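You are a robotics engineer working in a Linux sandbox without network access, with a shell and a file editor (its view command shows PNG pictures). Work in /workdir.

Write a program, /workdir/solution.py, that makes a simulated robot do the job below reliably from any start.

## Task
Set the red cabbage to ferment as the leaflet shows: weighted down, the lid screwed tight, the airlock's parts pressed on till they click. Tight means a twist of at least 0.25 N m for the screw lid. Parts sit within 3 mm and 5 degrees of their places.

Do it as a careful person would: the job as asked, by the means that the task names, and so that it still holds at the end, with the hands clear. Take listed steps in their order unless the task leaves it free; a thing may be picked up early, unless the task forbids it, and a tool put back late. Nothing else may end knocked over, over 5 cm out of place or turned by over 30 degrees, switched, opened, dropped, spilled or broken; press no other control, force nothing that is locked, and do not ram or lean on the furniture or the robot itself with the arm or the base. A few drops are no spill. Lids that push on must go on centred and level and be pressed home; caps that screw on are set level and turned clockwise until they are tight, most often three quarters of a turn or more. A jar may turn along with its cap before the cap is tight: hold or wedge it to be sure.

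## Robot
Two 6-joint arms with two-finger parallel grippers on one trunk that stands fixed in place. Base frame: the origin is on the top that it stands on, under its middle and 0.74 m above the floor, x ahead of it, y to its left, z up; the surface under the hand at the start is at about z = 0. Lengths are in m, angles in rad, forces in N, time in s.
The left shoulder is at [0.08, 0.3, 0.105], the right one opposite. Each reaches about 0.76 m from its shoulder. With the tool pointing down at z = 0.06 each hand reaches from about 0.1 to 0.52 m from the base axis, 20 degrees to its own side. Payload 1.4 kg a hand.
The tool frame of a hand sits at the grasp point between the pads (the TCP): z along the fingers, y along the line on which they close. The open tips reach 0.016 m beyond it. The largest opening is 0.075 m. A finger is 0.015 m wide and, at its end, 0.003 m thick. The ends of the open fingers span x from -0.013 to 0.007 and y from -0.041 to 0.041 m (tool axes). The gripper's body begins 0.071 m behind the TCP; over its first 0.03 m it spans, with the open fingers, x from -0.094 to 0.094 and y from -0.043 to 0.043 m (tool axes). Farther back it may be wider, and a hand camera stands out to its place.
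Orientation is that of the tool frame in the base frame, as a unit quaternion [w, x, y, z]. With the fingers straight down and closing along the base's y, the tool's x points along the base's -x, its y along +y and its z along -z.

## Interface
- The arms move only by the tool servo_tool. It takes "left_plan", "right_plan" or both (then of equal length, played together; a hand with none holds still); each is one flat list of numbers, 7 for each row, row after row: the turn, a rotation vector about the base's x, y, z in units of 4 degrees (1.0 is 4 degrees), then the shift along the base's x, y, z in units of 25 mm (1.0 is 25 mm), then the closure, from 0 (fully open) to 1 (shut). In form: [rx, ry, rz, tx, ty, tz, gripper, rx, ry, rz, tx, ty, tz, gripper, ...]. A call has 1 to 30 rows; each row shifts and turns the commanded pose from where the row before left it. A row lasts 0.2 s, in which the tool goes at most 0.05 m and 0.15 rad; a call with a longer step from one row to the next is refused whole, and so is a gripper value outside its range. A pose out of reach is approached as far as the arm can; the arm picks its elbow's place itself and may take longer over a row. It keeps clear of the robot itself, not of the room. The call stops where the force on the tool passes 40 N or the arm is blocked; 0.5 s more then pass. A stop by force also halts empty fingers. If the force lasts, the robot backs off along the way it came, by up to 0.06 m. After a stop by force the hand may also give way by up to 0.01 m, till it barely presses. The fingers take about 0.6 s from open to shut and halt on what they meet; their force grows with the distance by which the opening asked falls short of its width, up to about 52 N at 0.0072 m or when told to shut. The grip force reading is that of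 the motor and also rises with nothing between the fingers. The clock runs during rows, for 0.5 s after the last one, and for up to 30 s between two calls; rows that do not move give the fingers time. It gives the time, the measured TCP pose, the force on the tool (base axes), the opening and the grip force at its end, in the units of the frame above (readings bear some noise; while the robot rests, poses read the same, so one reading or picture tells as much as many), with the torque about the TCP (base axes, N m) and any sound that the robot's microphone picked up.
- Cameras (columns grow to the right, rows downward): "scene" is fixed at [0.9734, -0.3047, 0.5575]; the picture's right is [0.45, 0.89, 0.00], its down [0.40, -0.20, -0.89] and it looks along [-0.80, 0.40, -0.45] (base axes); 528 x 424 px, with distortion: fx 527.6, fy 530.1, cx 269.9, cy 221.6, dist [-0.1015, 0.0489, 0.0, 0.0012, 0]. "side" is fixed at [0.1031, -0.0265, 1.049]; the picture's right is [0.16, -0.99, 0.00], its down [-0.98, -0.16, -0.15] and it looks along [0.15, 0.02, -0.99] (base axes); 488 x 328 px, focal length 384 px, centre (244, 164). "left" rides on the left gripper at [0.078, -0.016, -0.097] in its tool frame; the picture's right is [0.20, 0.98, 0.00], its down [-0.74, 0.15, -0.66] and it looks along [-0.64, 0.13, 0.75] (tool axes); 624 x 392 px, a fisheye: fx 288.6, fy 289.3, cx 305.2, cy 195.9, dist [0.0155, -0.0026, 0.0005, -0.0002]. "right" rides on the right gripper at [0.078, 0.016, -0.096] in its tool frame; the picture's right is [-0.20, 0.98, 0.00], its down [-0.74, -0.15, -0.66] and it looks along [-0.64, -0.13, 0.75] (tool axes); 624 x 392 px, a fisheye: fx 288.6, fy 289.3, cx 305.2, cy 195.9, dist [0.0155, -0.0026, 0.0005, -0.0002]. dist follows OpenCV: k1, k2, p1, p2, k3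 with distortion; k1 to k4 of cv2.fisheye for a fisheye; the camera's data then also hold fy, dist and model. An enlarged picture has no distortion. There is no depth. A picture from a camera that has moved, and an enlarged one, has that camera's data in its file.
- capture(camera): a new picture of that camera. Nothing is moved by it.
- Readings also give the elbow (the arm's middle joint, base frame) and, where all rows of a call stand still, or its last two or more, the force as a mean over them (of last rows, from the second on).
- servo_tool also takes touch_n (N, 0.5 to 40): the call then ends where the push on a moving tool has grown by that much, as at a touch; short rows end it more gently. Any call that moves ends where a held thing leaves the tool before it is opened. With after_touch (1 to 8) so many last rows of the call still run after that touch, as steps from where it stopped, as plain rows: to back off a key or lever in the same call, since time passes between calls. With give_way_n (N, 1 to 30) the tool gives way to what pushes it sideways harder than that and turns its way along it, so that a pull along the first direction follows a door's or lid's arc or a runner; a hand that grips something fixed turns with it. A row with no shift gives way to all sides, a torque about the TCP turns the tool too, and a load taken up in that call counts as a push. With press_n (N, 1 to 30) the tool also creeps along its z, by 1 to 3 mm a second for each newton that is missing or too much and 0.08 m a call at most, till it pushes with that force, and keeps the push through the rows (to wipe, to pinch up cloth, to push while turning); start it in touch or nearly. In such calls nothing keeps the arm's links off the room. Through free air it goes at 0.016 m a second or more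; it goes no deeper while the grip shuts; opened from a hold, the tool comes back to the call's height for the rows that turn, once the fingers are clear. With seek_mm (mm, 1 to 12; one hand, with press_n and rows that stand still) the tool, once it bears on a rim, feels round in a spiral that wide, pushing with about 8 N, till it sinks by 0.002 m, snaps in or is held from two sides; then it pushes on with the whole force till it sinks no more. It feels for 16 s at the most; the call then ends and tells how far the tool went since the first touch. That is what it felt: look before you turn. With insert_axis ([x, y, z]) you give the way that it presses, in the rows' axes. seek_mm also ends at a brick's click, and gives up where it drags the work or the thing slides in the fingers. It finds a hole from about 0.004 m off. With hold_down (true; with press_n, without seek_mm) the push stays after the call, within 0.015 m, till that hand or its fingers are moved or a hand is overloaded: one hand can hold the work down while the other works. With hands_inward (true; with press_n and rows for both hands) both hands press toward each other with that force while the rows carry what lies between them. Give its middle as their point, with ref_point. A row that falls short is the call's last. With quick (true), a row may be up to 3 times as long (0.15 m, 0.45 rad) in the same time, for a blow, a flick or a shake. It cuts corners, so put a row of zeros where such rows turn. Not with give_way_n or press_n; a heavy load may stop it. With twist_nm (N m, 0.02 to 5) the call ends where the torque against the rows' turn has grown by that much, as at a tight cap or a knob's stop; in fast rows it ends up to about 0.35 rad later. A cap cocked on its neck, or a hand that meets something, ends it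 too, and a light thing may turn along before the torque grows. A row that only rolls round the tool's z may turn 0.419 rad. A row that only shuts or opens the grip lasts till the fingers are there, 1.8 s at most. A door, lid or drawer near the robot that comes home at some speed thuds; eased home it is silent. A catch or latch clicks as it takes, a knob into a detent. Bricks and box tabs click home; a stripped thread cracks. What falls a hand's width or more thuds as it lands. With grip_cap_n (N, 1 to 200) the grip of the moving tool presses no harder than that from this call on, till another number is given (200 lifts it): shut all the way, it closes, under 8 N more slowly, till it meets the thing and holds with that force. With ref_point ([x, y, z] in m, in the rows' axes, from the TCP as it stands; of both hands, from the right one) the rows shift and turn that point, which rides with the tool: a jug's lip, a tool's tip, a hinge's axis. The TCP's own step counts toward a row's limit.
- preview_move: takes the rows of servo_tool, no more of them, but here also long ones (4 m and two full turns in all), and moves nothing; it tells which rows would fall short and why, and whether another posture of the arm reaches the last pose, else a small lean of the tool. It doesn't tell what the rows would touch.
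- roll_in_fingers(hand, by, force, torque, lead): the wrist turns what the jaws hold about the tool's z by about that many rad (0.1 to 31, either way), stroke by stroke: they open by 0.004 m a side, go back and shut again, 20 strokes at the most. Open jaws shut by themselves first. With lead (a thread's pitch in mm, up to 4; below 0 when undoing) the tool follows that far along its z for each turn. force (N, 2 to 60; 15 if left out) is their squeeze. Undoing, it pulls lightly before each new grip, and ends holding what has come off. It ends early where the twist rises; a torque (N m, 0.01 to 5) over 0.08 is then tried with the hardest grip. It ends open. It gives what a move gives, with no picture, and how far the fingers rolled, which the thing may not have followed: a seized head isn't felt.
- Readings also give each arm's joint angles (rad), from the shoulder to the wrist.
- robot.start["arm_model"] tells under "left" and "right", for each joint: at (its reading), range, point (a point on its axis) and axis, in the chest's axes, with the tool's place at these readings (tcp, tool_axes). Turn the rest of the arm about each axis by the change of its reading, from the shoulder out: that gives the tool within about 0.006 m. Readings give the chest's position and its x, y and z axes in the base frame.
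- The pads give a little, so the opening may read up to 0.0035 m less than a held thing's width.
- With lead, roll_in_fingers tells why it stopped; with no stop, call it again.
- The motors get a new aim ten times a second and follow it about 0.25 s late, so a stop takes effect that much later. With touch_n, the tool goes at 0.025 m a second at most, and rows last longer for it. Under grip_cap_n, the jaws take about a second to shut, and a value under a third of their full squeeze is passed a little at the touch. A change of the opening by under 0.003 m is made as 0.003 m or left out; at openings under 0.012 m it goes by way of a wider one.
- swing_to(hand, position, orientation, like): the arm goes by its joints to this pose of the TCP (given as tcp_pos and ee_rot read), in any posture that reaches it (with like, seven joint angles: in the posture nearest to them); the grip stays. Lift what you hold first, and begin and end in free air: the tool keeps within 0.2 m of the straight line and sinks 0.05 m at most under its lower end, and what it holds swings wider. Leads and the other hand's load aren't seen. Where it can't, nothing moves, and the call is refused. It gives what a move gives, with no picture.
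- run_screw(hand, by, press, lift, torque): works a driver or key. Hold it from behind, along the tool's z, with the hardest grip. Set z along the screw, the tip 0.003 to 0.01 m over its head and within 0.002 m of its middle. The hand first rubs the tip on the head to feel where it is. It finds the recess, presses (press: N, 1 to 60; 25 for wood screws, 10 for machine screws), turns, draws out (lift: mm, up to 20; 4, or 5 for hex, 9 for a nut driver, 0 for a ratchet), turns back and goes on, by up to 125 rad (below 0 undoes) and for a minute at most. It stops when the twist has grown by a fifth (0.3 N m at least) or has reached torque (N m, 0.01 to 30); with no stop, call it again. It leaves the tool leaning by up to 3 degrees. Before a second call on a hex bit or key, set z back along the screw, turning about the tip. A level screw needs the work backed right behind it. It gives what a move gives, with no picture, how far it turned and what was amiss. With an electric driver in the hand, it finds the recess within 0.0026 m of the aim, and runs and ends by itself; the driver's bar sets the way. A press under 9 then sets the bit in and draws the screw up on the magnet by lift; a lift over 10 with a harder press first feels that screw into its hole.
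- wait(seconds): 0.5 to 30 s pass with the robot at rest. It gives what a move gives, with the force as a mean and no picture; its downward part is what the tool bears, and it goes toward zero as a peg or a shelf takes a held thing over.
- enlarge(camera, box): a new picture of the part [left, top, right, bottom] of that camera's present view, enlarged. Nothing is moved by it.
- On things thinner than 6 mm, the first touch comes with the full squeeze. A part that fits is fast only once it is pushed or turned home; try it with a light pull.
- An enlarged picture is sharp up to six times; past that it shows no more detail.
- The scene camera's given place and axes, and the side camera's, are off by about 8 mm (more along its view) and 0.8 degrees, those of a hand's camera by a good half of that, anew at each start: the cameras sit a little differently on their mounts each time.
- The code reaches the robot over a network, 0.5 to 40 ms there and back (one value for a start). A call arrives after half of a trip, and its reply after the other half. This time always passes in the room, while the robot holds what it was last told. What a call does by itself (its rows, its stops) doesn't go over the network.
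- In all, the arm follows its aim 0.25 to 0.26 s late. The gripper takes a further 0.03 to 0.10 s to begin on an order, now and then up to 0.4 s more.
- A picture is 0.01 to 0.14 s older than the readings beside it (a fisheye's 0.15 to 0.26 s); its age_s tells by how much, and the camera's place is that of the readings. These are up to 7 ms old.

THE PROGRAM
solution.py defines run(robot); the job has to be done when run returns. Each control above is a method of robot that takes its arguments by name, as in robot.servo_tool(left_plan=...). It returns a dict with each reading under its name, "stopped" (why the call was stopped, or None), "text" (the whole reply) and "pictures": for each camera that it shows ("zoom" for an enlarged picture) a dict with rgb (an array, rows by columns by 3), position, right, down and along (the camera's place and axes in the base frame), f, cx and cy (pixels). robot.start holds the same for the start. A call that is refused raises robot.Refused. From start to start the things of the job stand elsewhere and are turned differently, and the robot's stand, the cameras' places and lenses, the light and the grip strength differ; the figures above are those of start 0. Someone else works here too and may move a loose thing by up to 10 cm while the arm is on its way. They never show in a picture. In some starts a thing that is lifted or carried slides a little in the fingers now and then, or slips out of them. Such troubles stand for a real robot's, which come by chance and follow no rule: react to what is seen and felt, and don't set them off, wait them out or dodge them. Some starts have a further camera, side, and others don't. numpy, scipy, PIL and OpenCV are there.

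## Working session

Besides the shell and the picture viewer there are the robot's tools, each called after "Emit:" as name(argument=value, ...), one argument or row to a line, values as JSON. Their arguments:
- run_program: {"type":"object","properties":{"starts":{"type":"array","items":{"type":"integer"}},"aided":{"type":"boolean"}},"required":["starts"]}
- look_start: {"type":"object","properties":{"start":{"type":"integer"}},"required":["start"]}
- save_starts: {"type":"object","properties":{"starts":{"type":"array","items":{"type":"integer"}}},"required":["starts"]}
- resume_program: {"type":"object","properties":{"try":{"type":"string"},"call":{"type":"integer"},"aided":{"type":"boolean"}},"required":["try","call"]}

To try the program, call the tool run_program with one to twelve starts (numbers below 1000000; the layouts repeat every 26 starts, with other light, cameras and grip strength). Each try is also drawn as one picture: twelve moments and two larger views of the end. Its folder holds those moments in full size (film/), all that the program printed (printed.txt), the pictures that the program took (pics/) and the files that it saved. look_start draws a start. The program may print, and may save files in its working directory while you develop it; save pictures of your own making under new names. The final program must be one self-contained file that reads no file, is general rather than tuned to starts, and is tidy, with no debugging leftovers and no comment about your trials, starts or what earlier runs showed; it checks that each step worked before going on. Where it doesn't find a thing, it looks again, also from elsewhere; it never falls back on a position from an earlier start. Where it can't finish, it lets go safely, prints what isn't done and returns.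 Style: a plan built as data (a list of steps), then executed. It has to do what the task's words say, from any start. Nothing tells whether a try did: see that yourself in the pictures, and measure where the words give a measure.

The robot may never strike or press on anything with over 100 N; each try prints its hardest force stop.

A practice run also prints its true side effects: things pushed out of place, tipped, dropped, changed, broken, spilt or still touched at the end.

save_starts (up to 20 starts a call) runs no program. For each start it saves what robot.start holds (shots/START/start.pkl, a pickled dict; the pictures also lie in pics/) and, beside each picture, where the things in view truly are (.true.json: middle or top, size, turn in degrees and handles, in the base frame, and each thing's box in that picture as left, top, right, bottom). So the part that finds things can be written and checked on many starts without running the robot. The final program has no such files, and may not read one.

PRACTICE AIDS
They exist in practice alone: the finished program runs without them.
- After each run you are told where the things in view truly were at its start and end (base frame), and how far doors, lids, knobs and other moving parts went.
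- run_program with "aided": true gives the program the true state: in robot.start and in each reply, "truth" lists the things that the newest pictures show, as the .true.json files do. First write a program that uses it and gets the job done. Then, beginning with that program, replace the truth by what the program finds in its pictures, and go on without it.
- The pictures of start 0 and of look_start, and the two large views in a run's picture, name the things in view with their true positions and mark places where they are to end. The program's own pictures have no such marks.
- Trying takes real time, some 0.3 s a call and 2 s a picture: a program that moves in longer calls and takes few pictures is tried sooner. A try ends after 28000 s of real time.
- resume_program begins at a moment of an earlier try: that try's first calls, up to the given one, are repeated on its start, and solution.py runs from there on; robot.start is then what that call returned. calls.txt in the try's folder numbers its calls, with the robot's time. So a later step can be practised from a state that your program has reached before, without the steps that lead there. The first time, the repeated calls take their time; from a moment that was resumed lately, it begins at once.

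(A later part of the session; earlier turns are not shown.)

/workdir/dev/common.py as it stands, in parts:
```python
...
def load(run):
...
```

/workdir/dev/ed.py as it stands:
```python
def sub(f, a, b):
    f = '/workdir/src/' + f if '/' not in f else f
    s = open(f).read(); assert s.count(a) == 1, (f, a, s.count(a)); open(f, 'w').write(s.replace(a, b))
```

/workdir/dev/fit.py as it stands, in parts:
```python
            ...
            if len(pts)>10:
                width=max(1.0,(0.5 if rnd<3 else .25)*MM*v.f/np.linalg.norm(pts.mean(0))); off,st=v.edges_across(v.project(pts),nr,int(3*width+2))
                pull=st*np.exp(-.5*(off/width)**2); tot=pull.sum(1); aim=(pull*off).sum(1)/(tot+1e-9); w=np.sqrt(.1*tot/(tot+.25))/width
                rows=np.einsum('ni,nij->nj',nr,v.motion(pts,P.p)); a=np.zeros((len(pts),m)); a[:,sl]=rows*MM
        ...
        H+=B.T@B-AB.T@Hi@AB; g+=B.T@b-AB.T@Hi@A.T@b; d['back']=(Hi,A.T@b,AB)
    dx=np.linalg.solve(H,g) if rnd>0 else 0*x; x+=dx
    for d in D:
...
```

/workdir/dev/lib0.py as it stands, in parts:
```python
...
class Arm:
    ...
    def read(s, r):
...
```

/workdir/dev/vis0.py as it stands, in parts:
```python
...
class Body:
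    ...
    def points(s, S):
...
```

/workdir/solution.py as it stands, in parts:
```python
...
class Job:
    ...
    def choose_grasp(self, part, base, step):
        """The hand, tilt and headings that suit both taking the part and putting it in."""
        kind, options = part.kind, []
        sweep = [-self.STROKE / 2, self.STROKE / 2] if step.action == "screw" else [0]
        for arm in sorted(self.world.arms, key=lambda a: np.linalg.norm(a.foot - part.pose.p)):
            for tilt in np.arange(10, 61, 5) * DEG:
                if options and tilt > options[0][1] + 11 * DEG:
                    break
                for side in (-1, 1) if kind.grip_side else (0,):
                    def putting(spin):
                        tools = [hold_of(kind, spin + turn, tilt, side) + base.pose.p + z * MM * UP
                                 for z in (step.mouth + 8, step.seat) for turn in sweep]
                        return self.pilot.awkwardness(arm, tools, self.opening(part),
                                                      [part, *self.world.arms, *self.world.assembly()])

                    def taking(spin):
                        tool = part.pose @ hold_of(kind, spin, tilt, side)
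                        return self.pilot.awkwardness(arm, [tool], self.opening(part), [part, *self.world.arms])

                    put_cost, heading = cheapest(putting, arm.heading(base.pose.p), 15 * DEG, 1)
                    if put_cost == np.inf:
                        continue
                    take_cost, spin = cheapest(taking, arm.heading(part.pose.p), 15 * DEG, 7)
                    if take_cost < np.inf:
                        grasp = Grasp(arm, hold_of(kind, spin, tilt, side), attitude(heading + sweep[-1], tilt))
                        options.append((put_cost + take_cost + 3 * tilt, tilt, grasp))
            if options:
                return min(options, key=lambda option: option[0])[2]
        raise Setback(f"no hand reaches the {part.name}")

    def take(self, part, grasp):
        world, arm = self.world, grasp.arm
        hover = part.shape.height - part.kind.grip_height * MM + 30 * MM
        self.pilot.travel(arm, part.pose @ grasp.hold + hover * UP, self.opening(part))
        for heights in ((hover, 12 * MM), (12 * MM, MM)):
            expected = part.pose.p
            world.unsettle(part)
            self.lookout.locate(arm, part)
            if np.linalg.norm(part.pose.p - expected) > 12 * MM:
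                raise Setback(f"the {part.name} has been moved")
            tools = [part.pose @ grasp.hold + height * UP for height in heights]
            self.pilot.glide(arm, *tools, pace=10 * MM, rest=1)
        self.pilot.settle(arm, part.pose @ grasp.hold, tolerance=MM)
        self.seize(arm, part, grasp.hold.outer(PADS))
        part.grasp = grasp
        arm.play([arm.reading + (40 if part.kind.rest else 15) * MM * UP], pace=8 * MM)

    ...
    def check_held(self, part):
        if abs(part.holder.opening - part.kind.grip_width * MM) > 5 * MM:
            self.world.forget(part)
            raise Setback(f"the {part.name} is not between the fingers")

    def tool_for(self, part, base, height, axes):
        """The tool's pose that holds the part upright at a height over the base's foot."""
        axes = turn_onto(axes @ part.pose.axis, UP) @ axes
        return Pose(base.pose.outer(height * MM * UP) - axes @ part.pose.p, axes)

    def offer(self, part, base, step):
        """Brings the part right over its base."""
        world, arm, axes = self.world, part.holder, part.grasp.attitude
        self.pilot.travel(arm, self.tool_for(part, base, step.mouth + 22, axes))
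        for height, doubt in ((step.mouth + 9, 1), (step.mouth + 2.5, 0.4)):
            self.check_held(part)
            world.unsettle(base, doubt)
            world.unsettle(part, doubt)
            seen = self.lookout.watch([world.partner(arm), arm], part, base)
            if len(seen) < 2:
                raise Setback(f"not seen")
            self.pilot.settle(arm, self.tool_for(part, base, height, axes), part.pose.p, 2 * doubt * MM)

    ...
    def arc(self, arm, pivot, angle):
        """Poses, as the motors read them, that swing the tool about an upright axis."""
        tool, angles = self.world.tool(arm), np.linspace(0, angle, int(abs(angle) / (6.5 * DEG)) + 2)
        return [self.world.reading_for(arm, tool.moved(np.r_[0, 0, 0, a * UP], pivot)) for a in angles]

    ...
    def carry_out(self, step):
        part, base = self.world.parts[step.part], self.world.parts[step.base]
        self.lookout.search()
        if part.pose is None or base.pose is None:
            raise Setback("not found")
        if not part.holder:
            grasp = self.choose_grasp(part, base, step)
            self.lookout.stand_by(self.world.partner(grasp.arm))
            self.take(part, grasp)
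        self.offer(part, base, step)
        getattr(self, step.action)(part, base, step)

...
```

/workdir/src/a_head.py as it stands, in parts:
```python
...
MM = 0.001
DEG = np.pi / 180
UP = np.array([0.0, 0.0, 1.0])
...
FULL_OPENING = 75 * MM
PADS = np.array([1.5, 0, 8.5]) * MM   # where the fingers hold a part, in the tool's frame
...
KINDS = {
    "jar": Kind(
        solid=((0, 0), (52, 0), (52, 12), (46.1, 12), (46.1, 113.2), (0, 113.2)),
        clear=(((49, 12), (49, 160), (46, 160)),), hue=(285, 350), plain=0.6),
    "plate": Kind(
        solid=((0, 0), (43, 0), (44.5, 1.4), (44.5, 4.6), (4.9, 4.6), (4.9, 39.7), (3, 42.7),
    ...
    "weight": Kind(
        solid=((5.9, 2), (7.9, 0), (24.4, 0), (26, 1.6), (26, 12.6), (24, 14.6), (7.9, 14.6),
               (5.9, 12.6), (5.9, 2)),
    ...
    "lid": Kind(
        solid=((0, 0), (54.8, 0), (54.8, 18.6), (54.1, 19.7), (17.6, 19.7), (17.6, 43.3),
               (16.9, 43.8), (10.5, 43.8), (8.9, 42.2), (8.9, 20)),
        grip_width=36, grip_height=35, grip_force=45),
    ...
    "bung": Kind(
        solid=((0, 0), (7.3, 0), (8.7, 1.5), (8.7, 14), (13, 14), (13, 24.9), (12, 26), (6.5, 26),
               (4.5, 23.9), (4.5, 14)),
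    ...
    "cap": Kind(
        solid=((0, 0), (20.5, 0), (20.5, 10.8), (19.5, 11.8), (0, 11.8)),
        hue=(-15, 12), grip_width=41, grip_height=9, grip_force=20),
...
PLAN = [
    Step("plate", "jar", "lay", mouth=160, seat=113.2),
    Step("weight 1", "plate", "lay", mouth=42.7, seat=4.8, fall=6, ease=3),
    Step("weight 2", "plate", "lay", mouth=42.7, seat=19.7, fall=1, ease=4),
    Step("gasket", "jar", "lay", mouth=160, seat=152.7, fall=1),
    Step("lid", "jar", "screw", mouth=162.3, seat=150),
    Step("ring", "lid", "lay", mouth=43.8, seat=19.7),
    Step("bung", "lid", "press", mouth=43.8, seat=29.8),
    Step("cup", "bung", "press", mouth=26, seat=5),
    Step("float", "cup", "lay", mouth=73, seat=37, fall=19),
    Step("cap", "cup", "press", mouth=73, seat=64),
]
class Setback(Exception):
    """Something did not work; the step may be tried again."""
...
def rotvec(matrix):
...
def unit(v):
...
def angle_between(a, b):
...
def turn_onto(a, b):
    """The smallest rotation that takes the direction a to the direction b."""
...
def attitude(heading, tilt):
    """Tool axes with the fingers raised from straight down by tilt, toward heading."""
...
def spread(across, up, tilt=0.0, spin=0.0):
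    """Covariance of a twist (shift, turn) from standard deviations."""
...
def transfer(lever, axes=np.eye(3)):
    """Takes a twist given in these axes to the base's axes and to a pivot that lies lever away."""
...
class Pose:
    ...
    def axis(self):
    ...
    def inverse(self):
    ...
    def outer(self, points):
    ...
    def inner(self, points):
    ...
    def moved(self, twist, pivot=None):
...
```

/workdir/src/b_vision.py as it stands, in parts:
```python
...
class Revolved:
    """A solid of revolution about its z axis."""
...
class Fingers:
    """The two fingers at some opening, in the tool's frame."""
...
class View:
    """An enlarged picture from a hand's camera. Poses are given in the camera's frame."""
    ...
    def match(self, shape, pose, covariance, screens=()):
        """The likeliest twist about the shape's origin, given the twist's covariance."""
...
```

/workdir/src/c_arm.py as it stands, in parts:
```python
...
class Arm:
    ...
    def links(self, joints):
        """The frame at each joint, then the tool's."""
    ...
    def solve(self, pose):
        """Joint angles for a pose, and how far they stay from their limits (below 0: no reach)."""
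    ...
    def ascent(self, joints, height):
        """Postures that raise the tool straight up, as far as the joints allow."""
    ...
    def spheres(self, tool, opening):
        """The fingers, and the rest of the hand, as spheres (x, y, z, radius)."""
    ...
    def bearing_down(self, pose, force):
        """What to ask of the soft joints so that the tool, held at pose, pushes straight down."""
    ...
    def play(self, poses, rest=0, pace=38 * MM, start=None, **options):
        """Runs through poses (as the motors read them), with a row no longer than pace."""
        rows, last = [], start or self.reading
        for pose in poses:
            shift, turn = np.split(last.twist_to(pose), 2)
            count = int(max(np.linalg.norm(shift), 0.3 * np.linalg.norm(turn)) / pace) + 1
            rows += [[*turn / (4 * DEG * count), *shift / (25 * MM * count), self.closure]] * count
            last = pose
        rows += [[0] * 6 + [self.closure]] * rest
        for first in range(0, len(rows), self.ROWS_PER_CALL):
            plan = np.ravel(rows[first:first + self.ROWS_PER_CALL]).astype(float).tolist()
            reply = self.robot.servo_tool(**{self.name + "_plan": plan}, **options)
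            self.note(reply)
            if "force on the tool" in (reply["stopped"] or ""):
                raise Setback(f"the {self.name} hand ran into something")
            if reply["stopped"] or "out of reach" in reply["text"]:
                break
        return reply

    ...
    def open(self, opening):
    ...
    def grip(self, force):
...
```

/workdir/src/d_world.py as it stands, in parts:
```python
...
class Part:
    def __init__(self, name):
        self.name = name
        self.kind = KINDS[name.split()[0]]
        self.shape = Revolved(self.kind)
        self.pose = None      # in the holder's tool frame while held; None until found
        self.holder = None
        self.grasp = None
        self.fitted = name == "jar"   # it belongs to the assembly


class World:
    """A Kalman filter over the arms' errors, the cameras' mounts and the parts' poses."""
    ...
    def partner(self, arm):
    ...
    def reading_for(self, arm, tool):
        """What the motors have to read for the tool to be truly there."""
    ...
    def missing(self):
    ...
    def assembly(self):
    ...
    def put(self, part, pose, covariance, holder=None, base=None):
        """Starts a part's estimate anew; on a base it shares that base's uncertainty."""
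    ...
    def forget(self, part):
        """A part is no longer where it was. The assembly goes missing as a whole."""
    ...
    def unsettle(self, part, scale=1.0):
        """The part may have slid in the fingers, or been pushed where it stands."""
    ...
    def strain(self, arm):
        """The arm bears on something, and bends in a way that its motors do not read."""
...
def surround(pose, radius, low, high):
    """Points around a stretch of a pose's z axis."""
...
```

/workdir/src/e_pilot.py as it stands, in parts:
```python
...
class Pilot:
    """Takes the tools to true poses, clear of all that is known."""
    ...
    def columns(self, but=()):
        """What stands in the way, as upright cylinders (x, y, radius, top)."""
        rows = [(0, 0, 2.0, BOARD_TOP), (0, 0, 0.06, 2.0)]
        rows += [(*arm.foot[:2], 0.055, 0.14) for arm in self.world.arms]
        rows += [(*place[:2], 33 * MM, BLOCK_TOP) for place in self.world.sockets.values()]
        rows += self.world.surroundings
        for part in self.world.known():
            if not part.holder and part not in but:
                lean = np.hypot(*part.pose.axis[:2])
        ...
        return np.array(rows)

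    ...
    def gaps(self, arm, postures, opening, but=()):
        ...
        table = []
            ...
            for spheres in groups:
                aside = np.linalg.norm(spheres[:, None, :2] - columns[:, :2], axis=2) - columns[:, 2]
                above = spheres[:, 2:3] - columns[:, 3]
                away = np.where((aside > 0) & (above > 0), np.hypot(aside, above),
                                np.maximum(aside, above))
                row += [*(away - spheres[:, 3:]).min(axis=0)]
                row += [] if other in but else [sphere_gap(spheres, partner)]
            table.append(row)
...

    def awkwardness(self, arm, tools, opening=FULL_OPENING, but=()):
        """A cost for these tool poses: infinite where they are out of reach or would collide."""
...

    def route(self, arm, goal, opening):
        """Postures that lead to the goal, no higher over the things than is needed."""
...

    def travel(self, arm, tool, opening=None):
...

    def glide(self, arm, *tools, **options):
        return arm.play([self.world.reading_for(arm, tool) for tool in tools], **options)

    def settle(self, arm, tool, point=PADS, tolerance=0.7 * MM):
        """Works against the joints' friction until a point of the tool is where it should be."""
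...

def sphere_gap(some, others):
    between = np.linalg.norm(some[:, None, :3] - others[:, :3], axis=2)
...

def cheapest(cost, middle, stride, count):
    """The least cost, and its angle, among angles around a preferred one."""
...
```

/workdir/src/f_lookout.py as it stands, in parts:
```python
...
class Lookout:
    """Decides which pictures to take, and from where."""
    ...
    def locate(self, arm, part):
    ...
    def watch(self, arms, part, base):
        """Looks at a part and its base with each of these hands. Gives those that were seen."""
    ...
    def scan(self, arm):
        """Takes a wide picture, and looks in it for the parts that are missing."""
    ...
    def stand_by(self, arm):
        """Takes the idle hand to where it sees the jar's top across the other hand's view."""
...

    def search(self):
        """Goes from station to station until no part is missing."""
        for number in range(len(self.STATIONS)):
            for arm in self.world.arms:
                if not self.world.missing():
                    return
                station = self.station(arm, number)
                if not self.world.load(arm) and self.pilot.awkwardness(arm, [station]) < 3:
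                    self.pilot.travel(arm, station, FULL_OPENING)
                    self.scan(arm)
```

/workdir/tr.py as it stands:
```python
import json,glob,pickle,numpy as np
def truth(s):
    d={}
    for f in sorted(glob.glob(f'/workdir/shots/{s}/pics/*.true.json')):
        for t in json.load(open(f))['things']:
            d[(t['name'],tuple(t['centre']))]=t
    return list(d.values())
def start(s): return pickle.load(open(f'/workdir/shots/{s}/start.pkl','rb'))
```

View /workdir/pics/m.png

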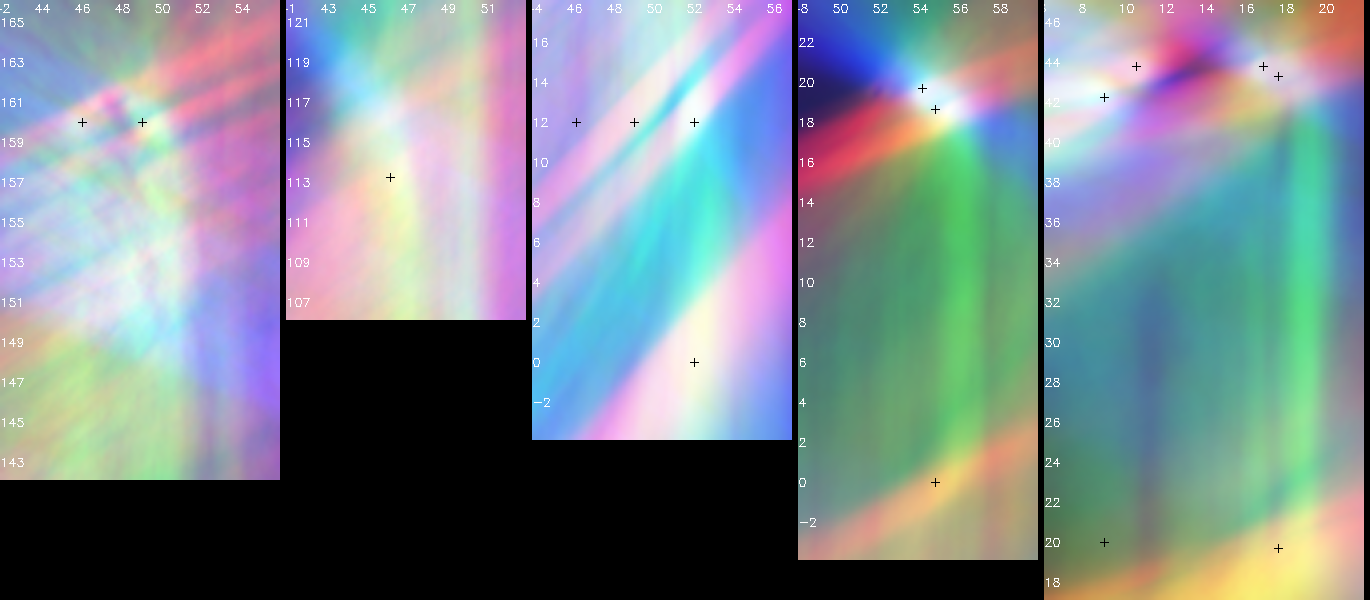

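```bash
cd /workdir && export OMP_NUM_THREADS=1 OPENBLAS_NUM_THREADS=1 && PYTHONPATH=dev python3 - <<'EOF'
from ed import sub
sub('a_head.py', """solid=((0, 0), (52, 0), (52, 12), (46.1, 12), (46.1, 113.2), (0, 113.2)),
        clear=(((49, 12), (49, 160), (46, 160)),),""", """solid=((0, 0), (52.2, 0), (52.2, 12.5), (46.6, 12.5), (46.6, 113.2), (0, 113.2)),
        clear=(((50, 12.5), (50, 159.8), (47, 159.8)),),""")
sub('a_head.py', """solid=((0, 0), (54.8, 0), (54.8, 18.6), (54.1, 19.7), (17.6, 19.7), (17.6, 43.3),
               (16.9, 43.8),""", """solid=((0, 0), (55.4, 0), (55.4, 18.4), (54.3, 19.6), (18.7, 19.6), (18.7, 42.7),
               (17.2, 43.8),""")
EOF
sed -i 's/w=np.sqrt(.1\*tot/w=np.sqrt(.4*tot/; s/(0.5 if rnd<3 else .25)/(0.7 if rnd<4 else .45 if rnd<8 else .25)/; s/dx=np.linalg.solve(H,g) if rnd>0/dx=np.linalg.solve(H,g) if rnd>2/' dev/fit.py
python3 dev/fit.py jar,plate,weight,gasket,lid,ring,bung,cup,float,cap 20 | tail -11;  python3 dev/evid.py jar:42:56:142:166 jar:41:53:106:122 jar:44:57:-4:18 lid:48:60:-4:24 lid:6:22:17:47
```

```text
19 step 0.03 jar 0.00/0.15 gasket 0.01/0.12 ring 0.00/0.07 plate 0.02/0.11 weight 0.00/0.09 bung -0.00/0.04 cap -0.00/0.02 float -0.00/0.03 cup 0.01/0.06 lid 0.01/0.13
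jar r46.6:+0.23 r47:-1.12 r50:-0.02 r52.2:+0.04 z0:+1.58 z12.5:+0.73 z113.2:+0.01 z159.8:-0.31
plate r3:-0.00 r4.9:+0.02 r43:-0.16? r44.5:+0.03 z0:+0.37? z1.4:+0.03 z4.6:+0.38 z39.7:+0.32 z42.7:+0.33
weight r5.9:+0.03 r7.9:-0.02 r24:-0.07 r24.4:-1.13 r26:-0.13 z0:+0.34 z1.6:+0.94 z2:+0.59 z12.6:+0.93 z14.6:+1.04
gasket r40.4:+0.06 r43.3:+0.07 r45.5:-0.55 r49.5:+0.06 z0:+0.35 z3:-1.20 z7.3:+0.07 z9.6:+0.27
lid r8.9:-0.04 r10.5:-0.05 r17.2:-0.27 r18.7:-0.15 r54.3:-0.03 r55.4:-0.16 z0:-0.03 z18.4:+0.06 z19.6:-0.06 z20:-0.17? z42.2:-0.15 z42.7:-0.04 z43.8:-0.13
ring r19.9:+0.18 r21:+0.85? r27.9:-0.02 z0:-0.51 z1.1:-0.56 z9.5:-0.25
bung r4.5:+0.01 r6.5:+0.00 r7.3:-0.13? r8.7:-0.30 r12:+0.03 r13:-0.02 z0:+0.26? z1.5:+0.21? z14:+0.54 z23.9:+0.33 z24.9:+0.29 z26:+0.32
cup r3:+0.00? r4:+0.04 r4.4:+1.07 r5.5:-0.02 r14.7:+0.07 r16.1:+0.10 r17:-0.02 z0:+0.00? z2:+0.86? z21:+3.03? z21.2:-0.11 z24.2:-0.12 z45:+0.66 z46.1:-0.06 z63.3:-0.35 z65.1:-0.12 z72.2:-0.05 z72.6:-0.04 z73:-0.03
float r10.5:-0.04 z0:-0.32? z29.7:-0.19? z31:+0.00?
cap r19.5:-0.01 r20.5:-0.10 z0:+0.34 z10.8:+0.32 z11.8:+0.37
```

View /workdir/pics/m.png

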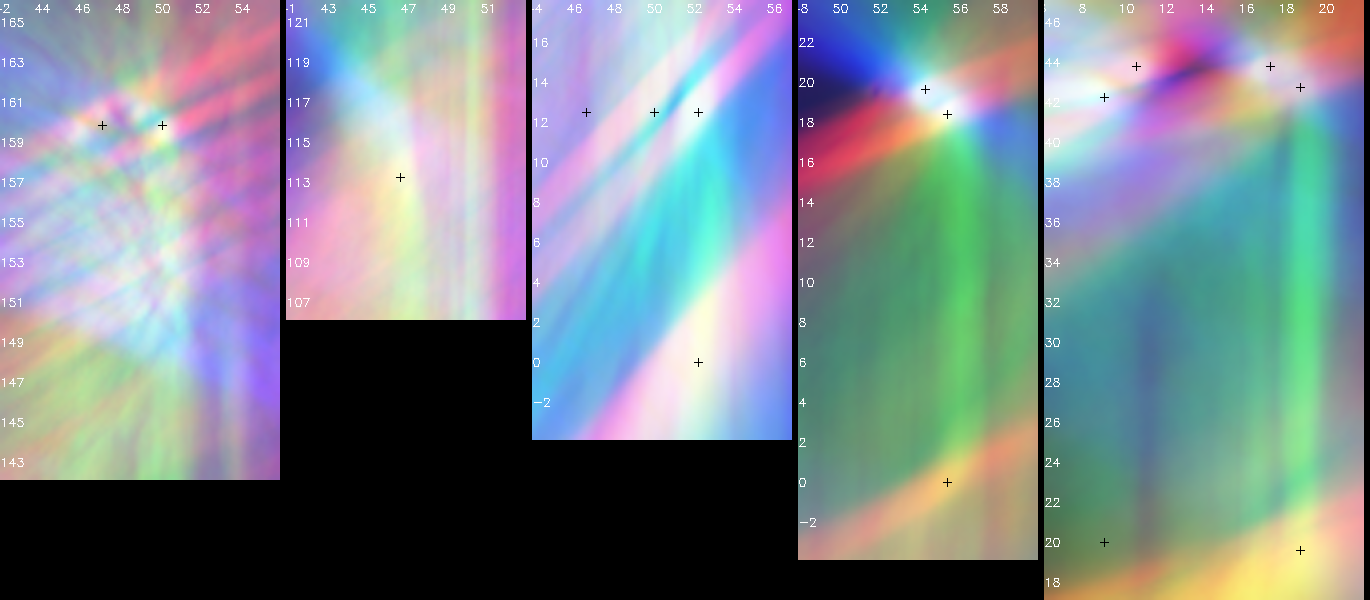

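```bash
cd /workdir && export OMP_NUM_THREADS=1 OPENBLAS_NUM_THREADS=1 && PYTHONPATH=dev python3 - <<'EOF'
from ed import sub
sub('a_head.py', """solid=((0, 0), (52.2, 0), (52.2, 12.5), (46.6, 12.5), (46.6, 113.2), (0, 113.2)),
        clear=(((50, 12.5), (50, 159.8), (47, 159.8)),),""", """solid=((0, 1.4), (52.2, 1.4), (52.2, 13.1), (46.8, 13.1), (46.8, 113), (0, 113)),
        clear=(((50, 13.1), (50, 159.4), (46, 159.4)),),""")
sub('a_head.py', """(55.4, 0), (55.4, 18.4), (54.3, 19.6), (18.7, 19.6), (18.7, 42.7),
               (17.2, 43.8),""", """(55.25, 0), (55.25, 18.5), (54.25, 19.6), (18.55, 19.6), (18.55, 42.7),
               (16.9, 43.8),""")
sub('a_head.py', "(24.4, 0), (26, 1.6), (26, 12.6), (24, 14.6)", "(23.9, 0), (25.9, 1.8), (25.9, 12.6), (23.9, 14.6)")
sub('a_head.py', "(8.7, 1.5), (8.7, 14)", "(8.4, 1.5), (8.4, 14)")
sub('a_head.py', "(20.5, 0), (20.5, 10.8)", "(20.4, 0), (20.4, 10.8)")
EOF
cat > dev/bias.py <<'EOF'
exec(open('/workdir/dev/common.py').read())
np.set_printoptions(precision=2)
F=pickle.load(open('/workdir/dev/fitted.pkl','rb')); S={k:Revolved(v) for k,v in KINDS.items()}; res={}; rng=np.random.default_rng(0)
for run,n,pic,its in F:
    v=View(pic)
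    for k,p,R,scr in its:
        if k not in sys.argv[1:] or len(its)<3: continue
        P=Pose(p,R); scr=[(Fingers(s) if not isinstance(s,str) else S[s],P@Pose(p,R)) for s,p,R in scr]
        T=transfer(-P.axis*S[k].height); cov=T@spread(2.5*MM,2.5*MM,.7*DEG,.7*DEG)@T.T; Q=P.moved(np.linalg.cholesky(cov)@rng.normal(size=6)*.7)
        m=v.match(S[k],Q,cov,scr); Q=Q.moved(m.twist); top=P.outer(S[k].height*UP); side=unit(np.cross(P.axis,top)); B=np.c_[np.cross(side,P.axis),side,P.axis]
        res.setdefault((k,'near' if np.linalg.norm(top)<.2 else 'far'),[]).append(np.r_[(Q.outer(S[k].height*UP)-top)@B/MM,(Q.axis@B)[:2]/DEG,m.support])
for k,r in sorted(res.items()): r=np.array(r); print(k,len(r),'median',np.median(r,0),'sd',r.std(0),'max',np.abs(r).max(0)[:5],'minsup %.2f'%r[:,5].min())
EOF
python3 dev/bias.py jar lid gasket plate
```

```text
('gasket', 'far') 29 median [-0.49 -0.    0.44 -0.05  0.    0.79] sd [1.06 0.53 1.08 0.26 0.42 0.16] max [3.74 2.78 5.63 1.2  1.62] minsup 0.25
('gasket', 'near') 13 median [-0.2  -0.01  0.39 -0.06 -0.03  0.91] sd [0.05 0.02 0.05 0.05 0.03 0.02] max [0.33 0.03 0.55 0.1  0.08] minsup 0.85
('jar', 'far') 41 median [0.06 0.   0.03 0.01 0.01 0.65] sd [0.79 0.37 0.72 0.44 0.15 0.04] max [2.12 1.99 2.18 1.15 0.6 ] minsup 0.58
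('jar', 'near') 47 median [0.1  0.01 0.05 0.06 0.01 0.51] sd [0.62 0.21 1.75 0.39 0.13 0.07] max [2.19 0.96 8.51 1.19 0.49] minsup 0.34
('lid', 'far') 49 median [-0.28  0.04  0.25 -0.03  0.06  0.63] sd [1.28 0.24 0.77 0.31 0.26 0.06] max [3.37 0.9  2.18 1.4  0.96] minsup 0.51
('lid', 'near') 4 median [ 0.05  0.   -0.16 -0.03  0.02  0.66] sd [0.05 0.04 0.07 0.02 0.04 0.03] max [0.14 0.07 0.3  0.06 0.09] minsup 0.63
('plate', 'far') 26 median [-0.61  0.02  0.6   0.04  0.01  0.82] sd [0.85 0.17 0.7  0.34 0.18 0.08] max [2.2  0.44 2.5  1.07 0.47] minsup 0.64
('plate', 'near') 39 median [-0.13 -0.01  0.47 -0.01 -0.01  0.82] sd [0.07 0.06 0.13 0.12 0.08 0.03] max [0.25 0.3  0.66 0.45 0.37] minsup 0.76
```

```bash
cd /workdir && ls -t pics | head -40; ls runs; ls runs/003_start1/pics | head
```

```text
m.png
m5.png
m1.png
003_start1
003_start5
004_start8
005_start2
006_start0
006_start19
006_start5
007_start13
007_start5
008_start0
009_start0
010_start0
011_start0
012_start0
013_start0
013_start18
013_start3
013_start7
014_start0
014_start18
014_start3
014_start7
015_start3
000_left.json
000_left.png
000_right.json
000_right.png
000_scene.json
000_scene.png
000_side.json
000_side.png
001_zoom.json
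001_zoom.png
```

```bash
cd /workdir && export OMP_NUM_THREADS=1 OPENBLAS_NUM_THREADS=1 && PYTHONPATH=dev python3 - <<'EOF'
from ed import sub
sub('c_arm.py', """            if "force on the tool" in (reply["stopped"] or ""):
                raise Setback(f"the {self.name} hand ran into something")
            if reply["stopped"] or "out of reach" in reply["text"]:
                break
        return reply""", """            if "twist" in (reply["stopped"] or "") or "torque" in (reply["stopped"] or ""):
                break
            if reply["stopped"] or "out of reach" in reply["text"]:
                raise Setback(reply["stopped"] or f"the {self.name} hand cannot reach")
        return reply""")
sub('e_pilot.py', "0.055, 0.14)", "0.066, 0.135)")
sub('e_pilot.py', """                aside = np.linalg.norm(spheres[:, None, :2] - columns[:, :2], axis=2) - columns[:, 2]
                above = spheres[:, 2:3] - columns[:, 3]
                away = np.where((aside > 0) & (above > 0), np.hypot(aside, above),
                                np.maximum(aside, above))
                row += [*(away - spheres[:, 3:]).min(axis=0)]
""", """                row += [*(column_gaps(spheres, columns) - spheres[:, 3:]).min(axis=0)]
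""")
sub('e_pilot.py', """def sphere_gap(""", """def column_gaps(points, columns):
    aside = np.linalg.norm(points[..., None, :2] - columns[:, :2], axis=-1) - columns[:, 2]
    above = points[..., 2:3] - columns[:, 3]
    return np.where((aside > 0) & (above > 0), np.hypot(aside, above), np.maximum(aside, above))


def sphere_gap(""")
sub('e_pilot.py', """    def route(self""", '''    def obscurity(self, arm, tool, part):
        """The share of a part that other things hide from the camera of a hand in this pose."""
        rim = surround(part.pose, part.shape.radius, 0.7 * part.shape.height, part.shape.height)
        rays = np.linspace(rim, (tool @ arm.mount).p, 20)[1:]
        return (column_gaps(rays, self.columns([part])) < 0).any(axis=(0, 2)).mean()

    def route(self''')
sub('e_pilot.py', """    def glide(self""", """    def rise(self, arm, height):
        postures = arm.ascent(arm.solve(arm.reading)[0], arm.reading.p[2] + height)
        arm.play([arm.links(joints)[-1] for joints in postures[1:]], pace=9 * MM, rest=1)

    def glide(self""")
sub('d_world.py', """        self.grasp = None
""", """        self.grasp = None
        self.tried = []       # the tool's axes in earlier attempts to take it
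""")
sub('f_lookout.py', """    def search(self):
        \"\"\"Goes from station to station until no part is missing.\"\"\"
        for number in range(len(self.STATIONS)):
            for arm in self.world.arms:
                if not self.world.missing():
                    return
                station = self.station(arm, number)
                if not self.world.load(arm) and self.pilot.awkwardness(arm, [station]) < 3:
                    self.pilot.travel(arm, station, FULL_OPENING)
                    self.scan(arm)
""", """    def search(self, first):
        \"\"\"Goes from station to station, beginning with this arm, until no part is missing.\"\"\"
        for number in range(len(self.STATIONS)):
            for arm in (first, self.world.partner(first)):
                if not self.world.missing():
                    return
                station = self.station(arm, number)
                if self.pilot.awkwardness(arm, [station]) < 3:
                    self.pilot.travel(arm, station, None if self.world.load(arm) else FULL_OPENING)
                    self.scan(arm)
""")
sub('a_head.py', 'mouth=162.3, seat=150)', 'mouth=162.3, seat=145, fall=7)')
sub('a_head.py', 'seat=29.8)', 'seat=29.8, fall=3)')
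sub('a_head.py', 'seat=5)', 'seat=5, fall=3)')
sub('a_head.py', 'seat=64)', 'seat=64, fall=3)')
EOF
cat > src/g_job.py <<'EOF'
# ---------------------------------------------------------------- the job

@dataclass
class Grasp:
    arm: Arm
    hold: Pose            # the tool in the part's frame
    attitude: np.ndarray  # the tool's axes while it puts the part in


def hold_of(kind, spin, tilt, side):
    axes = attitude(spin, tilt)
    pads = kind.grip_height * MM * UP + side * kind.grip_side * MM * axes[:, 1]
    return Pose(pads - axes @ PADS, axes)


def opening_for(part, gap=9):
    return min((part.kind.grip_width + 2 * gap) * MM, FULL_OPENING)


class Job:
    STROKE = 75 * DEG
    LEAD = 4.2 * MM
    ATTEMPTS = 6

    def __init__(self, robot):
        self.troubles = (Setback, robot.Refused)
        self.world = World([Arm(robot, "left"), Arm(robot, "right")])
        self.pilot = Pilot(self.world)
        self.lookout = Lookout(self.world, self.pilot)
        self.worker = self.world.arms[0]

    def choose_grasp(self, part, base, step):
        """The hand, tilt and headings that suit both taking the part and putting it in."""
        kind, options = part.kind, []
        sweep = [-self.STROKE / 2, self.STROKE / 2] if step.action == "screw" else [0]
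        for arm in sorted(self.world.arms, key=lambda a: np.linalg.norm(a.foot - part.pose.p)):
            for tilt in np.arange(10, 61, 5) * DEG:
                if options and tilt > options[0][1] + 11 * DEG:
                    break
                for side in (-1, 1) if kind.grip_side else (0,):
                    def putting(spin):
                        tools = [hold_of(kind, spin + turn, tilt, side) + base.pose.p + z * MM * UP
                                 for z in (step.mouth + 12, step.seat) for turn in sweep]
                        return self.pilot.awkwardness(arm, tools, opening_for(part),
                                                      [part, *self.world.arms, *self.world.assembly()])

                    def taking(spin):
                        tool = part.pose @ hold_of(kind, spin, tilt, side)
                        repeats = sum(np.linalg.norm(rotvec(tool.R @ R.T)) < 20 * DEG for R in part.tried)
                        return (self.pilot.awkwardness(arm, [tool], opening_for(part), [part, *self.world.arms])
                                + 3 * self.pilot.obscurity(arm, tool + 12 * MM * UP, part) + 0.3 * repeats ** 2)

                    put_cost, heading = cheapest(putting, arm.heading(base.pose.p), 15 * DEG, 1)
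                    if put_cost == np.inf:
                        continue
                    take_cost, spin = cheapest(taking, arm.heading(part.pose.p), 12 * DEG, 9)
                    if take_cost < np.inf:
                        grasp = Grasp(arm, hold_of(kind, spin, tilt, side), attitude(heading + sweep[-1], tilt))
                        options.append((put_cost + take_cost + 3 * tilt, tilt, grasp))
            if options:
                return min(options, key=lambda option: option[0])[2]
        raise Setback(f"no hand reaches the {part.name}")

    def take(self, part, grasp):
        world, arm = self.world, grasp.arm
        hover = part.shape.height - part.kind.grip_height * MM + 30 * MM
        part.tried.append((part.pose @ grasp.hold).R)
        self.pilot.travel(arm, part.pose @ grasp.hold + hover * UP, opening_for(part))
        for heights in ((hover, 12 * MM), (12 * MM, MM)):
            expected = part.pose.p
            world.unsettle(part)
            self.lookout.locate(arm, part)
            if np.linalg.norm(part.pose.p - expected) > 12 * MM:
                raise Setback(f"the {part.name} has been moved")
            tools = [part.pose @ grasp.hold + height * UP for height in heights]
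            self.pilot.glide(arm, *tools, pace=10 * MM, rest=1)
        self.pilot.settle(arm, part.pose @ grasp.hold, tolerance=MM)
        part.grasp = grasp
        self.seize(part)
        self.pilot.rise(arm, (40 if part.kind.rest else 15) * MM)

    def seize(self, part):
        """Shuts the fingers on a part, which brings it midway between them."""
        arm, middle = part.grasp.arm, part.grasp.hold.outer(PADS)
        arm.grip(part.kind.grip_force)
        held = self.world.tool(arm).inverse() @ part.pose
        self.world.put(part, held + [0, -held.outer(middle)[1], 0], np.zeros((6, 6)), holder=arm)
        self.world.unsettle(part, 0.7)
        part.fitted = False
        self.check_held(part)

    def is_held(self, part):
        return abs(part.holder.opening - part.kind.grip_width * MM) < 5 * MM

    def check_held(self, part):
        if not self.is_held(part):
            raise Setback(f"the {part.name} is not between the fingers")

    def tool_for(self, part, base, height, axes):
        """The tool's pose that holds the part upright at a height over the base's foot."""
        axes = turn_onto(axes @ part.pose.axis, UP) @ axes
        return Pose(base.pose.outer(height * MM * UP) - axes @ part.pose.p, axes)

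    def offer(self, part, base, step):
        """Brings the part right over its base."""
        world, arm, axes = self.world, part.holder, part.grasp.attitude
        self.pilot.travel(arm, self.tool_for(part, base, step.mouth + 22, axes))
        for height, doubt in ((step.mouth + 9, 1), (step.mouth + 2.5, 0.4)):
            self.check_held(part)
            world.unsettle(base, doubt)
            world.unsettle(part, doubt)
            seen = self.lookout.watch([world.partner(arm), arm], part, base)
            if base not in seen:
                world.forget(base)
            if len(seen) < 2:
                raise Setback(f"the {part.name} is not seen over the {base.name}")
            self.pilot.settle(arm, self.tool_for(part, base, height, axes), part.pose.p, 2 * doubt * MM)

    def placing(self, part, base):
        """A part's height over its base's foot and offset from its axis (mm), and its lean."""
        pose = self.world.pose(part)
        x, y, z = base.pose.inner(pose.p) / MM
        return z, np.hypot(x, y), angle_between(pose.axis, UP)

    def is_in(self, part, base, step):
        height, offset, lean = self.placing(part, base)
        return step.seat - 8 < height < step.mouth - 2 and offset < 5 and lean < 12 * DEG

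    def lower(self, part, base, height):
        arm = part.holder
        tool = self.world.tool(arm) + (height - self.placing(part, base)[0]) * MM * UP
        self.pilot.glide(arm, tool, pace=4 * MM, rest=1)

    def glance(self, part, base):
        """Has both hands see how a part sits on its base."""
        if part.holder:
            self.world.strain(part.holder)
            self.world.unsettle(part)
        self.world.unsettle(base, 0.4)
        return self.lookout.watch([self.world.partner(self.worker), self.worker], part, base)

    def insert(self, part, base, step):
        """Lowers the part as far as it goes freely, making sure that it has cleared the rim."""
        lowest = step.seat + step.fall
        self.lower(part, base, max(step.mouth - 7, lowest))
        self.glance(part, base)
        if not self.is_in(part, base, step):
            raise Setback(f"the {part.name} is caught on the {base.name}")
        self.lower(part, base, lowest)

    def let_go(self, part, base, height, gap):
        part.holder.open(opening_for(part, gap))
        self.world.put(part, Pose(base.pose.outer(height * MM * UP)),
                       spread(MM, 2 * MM, 1.5 * DEG), base=base)
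        part.fitted = True

    def release(self, part, base, step):
        world, arm = self.world, part.holder
        self.let_go(part, base, step.seat, step.ease)
        top = max(each.pose.p[2] + each.shape.height for each in world.assembly())
        self.pilot.rise(arm, top + 28 * MM - world.tool(arm).p[2])
        self.glance(part, base)

    def lay(self, part, base, step):
        self.release(part, base, step)

    def press(self, part, base, step):
        arm = part.holder
        self.glance(part, base)
        asked = arm.reading
        home = asked + -step.fall * MM * UP
        for force in (8, 14, 20, 26):
            loaded = arm.bearing_down(home, force)
            reply = arm.play([loaded], start=asked, pace=8 * MM, rest=1)
            asked = loaded
            self.glance(part, base)
            if "click" in reply["text"]:
                break
        arm.play([home], start=asked, pace=15 * MM)
        self.release(part, base, step)

    def arc(self, arm, pivot, angle, lead=0.0):
        """Poses, as the motors read them, that swing the tool about an upright axis."""
        tool, angles = self.world.tool(arm), np.linspace(0, angle, int(abs(angle) / (6.5 * DEG)) + 2)
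        screw = np.r_[lead / (2 * np.pi) * UP, UP]
        return [self.world.reading_for(arm, tool.moved(a * screw, pivot)) for a in angles]

    def regrip(self, part, base):
        arm, axes = part.grasp.arm, part.grasp.attitude
        self.lookout.watch([arm], part, base)
        middle = part.pose.outer(part.kind.grip_height * MM * UP)
        self.pilot.settle(arm, Pose(middle - axes @ PADS, axes), tolerance=MM)
        self.seize(part)

    def screw(self, part, base, step):
        arm, world = part.holder, self.world
        for stroke in range(14):
            pivot = world.pose(part).outer(part.kind.grip_height * MM * UP)
            arc = self.arc(arm, pivot, -self.STROKE, self.LEAD)
            loaded = [arm.bearing_down(pose, 12) for pose in arc]
            arm.play(loaded[:1], start=arc[0], pace=15 * MM)
            reply = arm.play(loaded[1:], start=loaded[0], twist_nm=0.45)
            if reply["stopped"]:
                self.glance(part, base)
                break
            arm.play(arc[-1:], start=loaded[-1], pace=20 * MM)
            self.let_go(part, base, self.placing(part, base)[0], 9)
            self.glance(part, base)
            arm.play([each + 2 * MM * UP for each in self.arc(arm, part.pose.p, self.STROKE)[1:]], rest=1)
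            self.regrip(part, base)
        self.release(part, base, step)

    def carry_out(self, step):
        part, base = self.world.parts[step.part], self.world.parts[step.base]
        self.lookout.search(self.worker)
        if part.pose is None or base.pose is None:
            raise Setback("not found")
        if not part.holder:
            grasp = self.choose_grasp(part, base, step)
            self.worker = grasp.arm
            self.lookout.stand_by(self.world.partner(grasp.arm))
            self.take(part, grasp)
        self.offer(part, base, step)
        self.insert(part, base, step)
        getattr(self, step.action)(part, base, step)

    def recover(self):
        """Finds out whether the working hand still holds its part."""
        arm = self.worker
        if part := self.world.load(arm):
            arm.play([], rest=2)
            if not self.is_held(part):
                self.world.forget(part)
                arm.open(opening_for(part))

    def work(self, plan):
        for step in plan:
            for _ in range(self.ATTEMPTS):
                if self.world.parts[step.part].fitted:
                    break
                try:
                    self.recover()
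                    self.carry_out(step)
                except self.troubles as trouble:
                    print(trouble)
            if not self.world.parts[step.part].fitted:
                return


def run(robot):
    Job(robot).work(PLAN)
EOF
sed -i "s/^WRAP = .*/WRAP = ['carry_out', 'choose_grasp', 'take', 'offer', 'insert', 'lay', 'press', 'screw', 'release', 'regrip', 'check', 'turn_over']/" dev/tail.py
cat dev/s2.py
```

```text
import sys,pickle,time,glob; sys.path[:0]=['/workdir','/workdir/dev']
exec(''.join(open(f).read() for f in sorted(glob.glob('/workdir/src/*.py'))))
np.set_printoptions(precision=2,suppress=True,linewidth=200)
import tr
from vis0 import NAMES
class Rb: pass
for s in map(int,sys.argv[1:]):
    rb=Rb(); rb.start=tr.start(s); J=Job(rb); W=J.world; k=1
    for t in tr.truth(s):
        if t['name'] in NAMES:
            n=NAMES[t['name']]
            if n=='weight': n+=' %d'%k; k+=1
            p=W.parts[n]; W.put(p,Pose([*t['centre'][:2],t['foot_top_z'][0]]),spread(MM,MM)); W.welcome(p)
    if W.missing(): print(s,'missing',[p.name for p in W.missing()]); continue
    for a in W.arms:
        a.reading=Pose([0.26, 0.33 * a.side, 0.21], attitude(0, 22 * DEG)); a.joints=a.solve(a.reading)[0]
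    out=[]; t0=time.time()
    for st in PLAN:
        p,b=W.parts[st.part],W.parts[st.base]
        try:
            g=J.choose_grasp(p,b,st); tool=p.pose@g.hold; q=g.arm.solve(tool)[0]
            G=J.pilot.gaps(g.arm,[q],J.opening(p),[p])[0]; G[1]=1
            out.append('%s:%s t%.0f h%.0f g%.0f'%(p.name[:4],g.arm.name[0],angle_between(g.hold.axis,-UP)/DEG,(np.arctan2(g.hold.axis[1],g.hold.axis[0])-g.arm.heading(p.pose.p))/DEG,G.min()*1e3))
        except Setback as e: out.append(str(e))
        p.pose=Pose(b.pose.outer(st.seat*MM*UP)); p.fitted=True
    print(s,W.parts['jar'].pose.p[:2],' | '.join(out),'%.0fs'%(time.time()-t0))
```

```bash
cd /workdir && export OMP_NUM_THREADS=1 OPENBLAS_NUM_THREADS=1 && sed -i "s/J.opening(p)/opening_for(p)/; s/g%.0f'%(/g%.0f o%.1f'%(/; s/G.min()\*1e3))/G.min()*1e3,J.pilot.obscurity(g.arm,tool+12*MM*UP,p)))/" dev/s2.py && (python3 dev/s2.py 0 3 18 & python3 dev/s2.py 7 1 2; wait)
```

```text
Traceback (most recent call last):
  File "/workdir/dev/s2.py", line 8, in <module>
    rb=Rb(); rb.start=tr.start(s); J=Job(rb); W=J.world; k=1
                                     ~~~^^^^
  File "<string>", line 1142, in __init__
AttributeError: 'Rb' object has no attribute 'Refused'
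Traceback (most recent call last):
  File "/workdir/dev/s2.py", line 8, in <module>
    rb=Rb(); rb.start=tr.start(s); J=Job(rb); W=J.world; k=1
                                     ~~~^^^^
  File "<string>", line 1142, in __init__
AttributeError: 'Rb' object has no attribute 'Refused'
```

```bash
cd /workdir && export OMP_NUM_THREADS=1 OPENBLAS_NUM_THREADS=1 && sed -i "s/class Rb: pass/class Rb: Refused=KeyError/" dev/s2.py && (python3 dev/s2.py 0 3 18 & python3 dev/s2.py 7 1 2; wait)
```

```text
7 [0.31 0.05] plat:l t20 h0 g34 o0.0 | weig:l t20 h0 g43 o0.0 | weig:l t20 h0 g43 o0.0 | gask:l t20 h-12 g21 o0.0 | lid:r t35 h-24 g32 o0.0 | ring:l t25 h36 g25 o0.0 | bung:r t30 h36 g3 o0.1 | cup:r t35 h-36 g18 o0.0 | floa:r t40 h-12 g22 o0.0 | cap:r t40 h-60 g4 o0.0 7s
1 [0.34 0.08] plat:l t20 h0 g33 o0.0 | weig:l t20 h-0 g42 o0.0 | weig:l t20 h0 g49 o0.0 | gask:l t20 h0 g28 o0.0 | lid:r t40 h24 g29 o0.0 | ring:l t25 h36 g45 o0.0 | bung:r t35 h-84 g3 o0.0 | cup:r t40 h-24 g18 o0.0 | floa:r t45 h0 g20 o0.0 | cap:r t45 h84 g8 o0.0 7s
2 [0.36 0.07] plat:l t25 h0 g32 o0.0 | weig:l t20 h0 g36 o0.0 | weig:l t20 h0 g49 o0.0 | gask:l t20 h0 g32 o0.0 | lid:r t40 h24 g29 o0.0 | ring:l t25 h24 g42 o0.0 | bung:r t35 h-84 g3 o0.0 | cup:r t40 h36 g18 o0.0 | floa:r t45 h0 g20 o0.0 | cap:r t45 h84 g7 o0.0 8s
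0 [0.34 0.07] plat:l t25 h0 g32 o0.0 | weig:l t20 h0 g36 o0.0 | weig:l t20 h0 g49 o0.0 | gask:l t20 h0 g32 o0.0 | lid:r t35 h-24 g30 o0.0 | ring:l t25 h24 g22 o0.0 | bung:r t35 h-84 g3 o0.0 | cup:r t40 h-36 g18 o0.0 | floa:r t45 h0 g20 o0.0 | cap:r t40 h84 g7 o0.0 7s
3 [0.26 0.05] plat:l t20 h-0 g35 o0.0 | weig:l t15 h-0 g31 o0.0 | weig:l t15 h24 g40 o0.0 | gask:l t15 h48 g20 o0.0 | lid:r t30 h12 g22 o0.0 | ring:r t45 h48 g-0 o0.0 | bung:r t30 h-84 g3 o0.0 | cup:r t30 h-84 g-2 o0.0 | floa:r t40 h-36 g14 o0.0 | cap:r t35 h-60 g9 o0.0 9s
18 [0.37 0.06] plat:l t25 h-0 g32 o0.0 | weig:l t20 h0 g39 o0.0 | weig:l t20 h-0 g48 o0.0 | gask:l t20 h0 g34 o0.0 | lid:r t40 h24 g27 o0.0 | ring:l t25 h12 g25 o0.0 | bung:r t35 h-84 g3 o0.0 | cup:r t40 h36 g18 o0.0 | floa:r t45 h0 g21 o0.0 | cap:r t45 h84 g7 o0.0 8s
```

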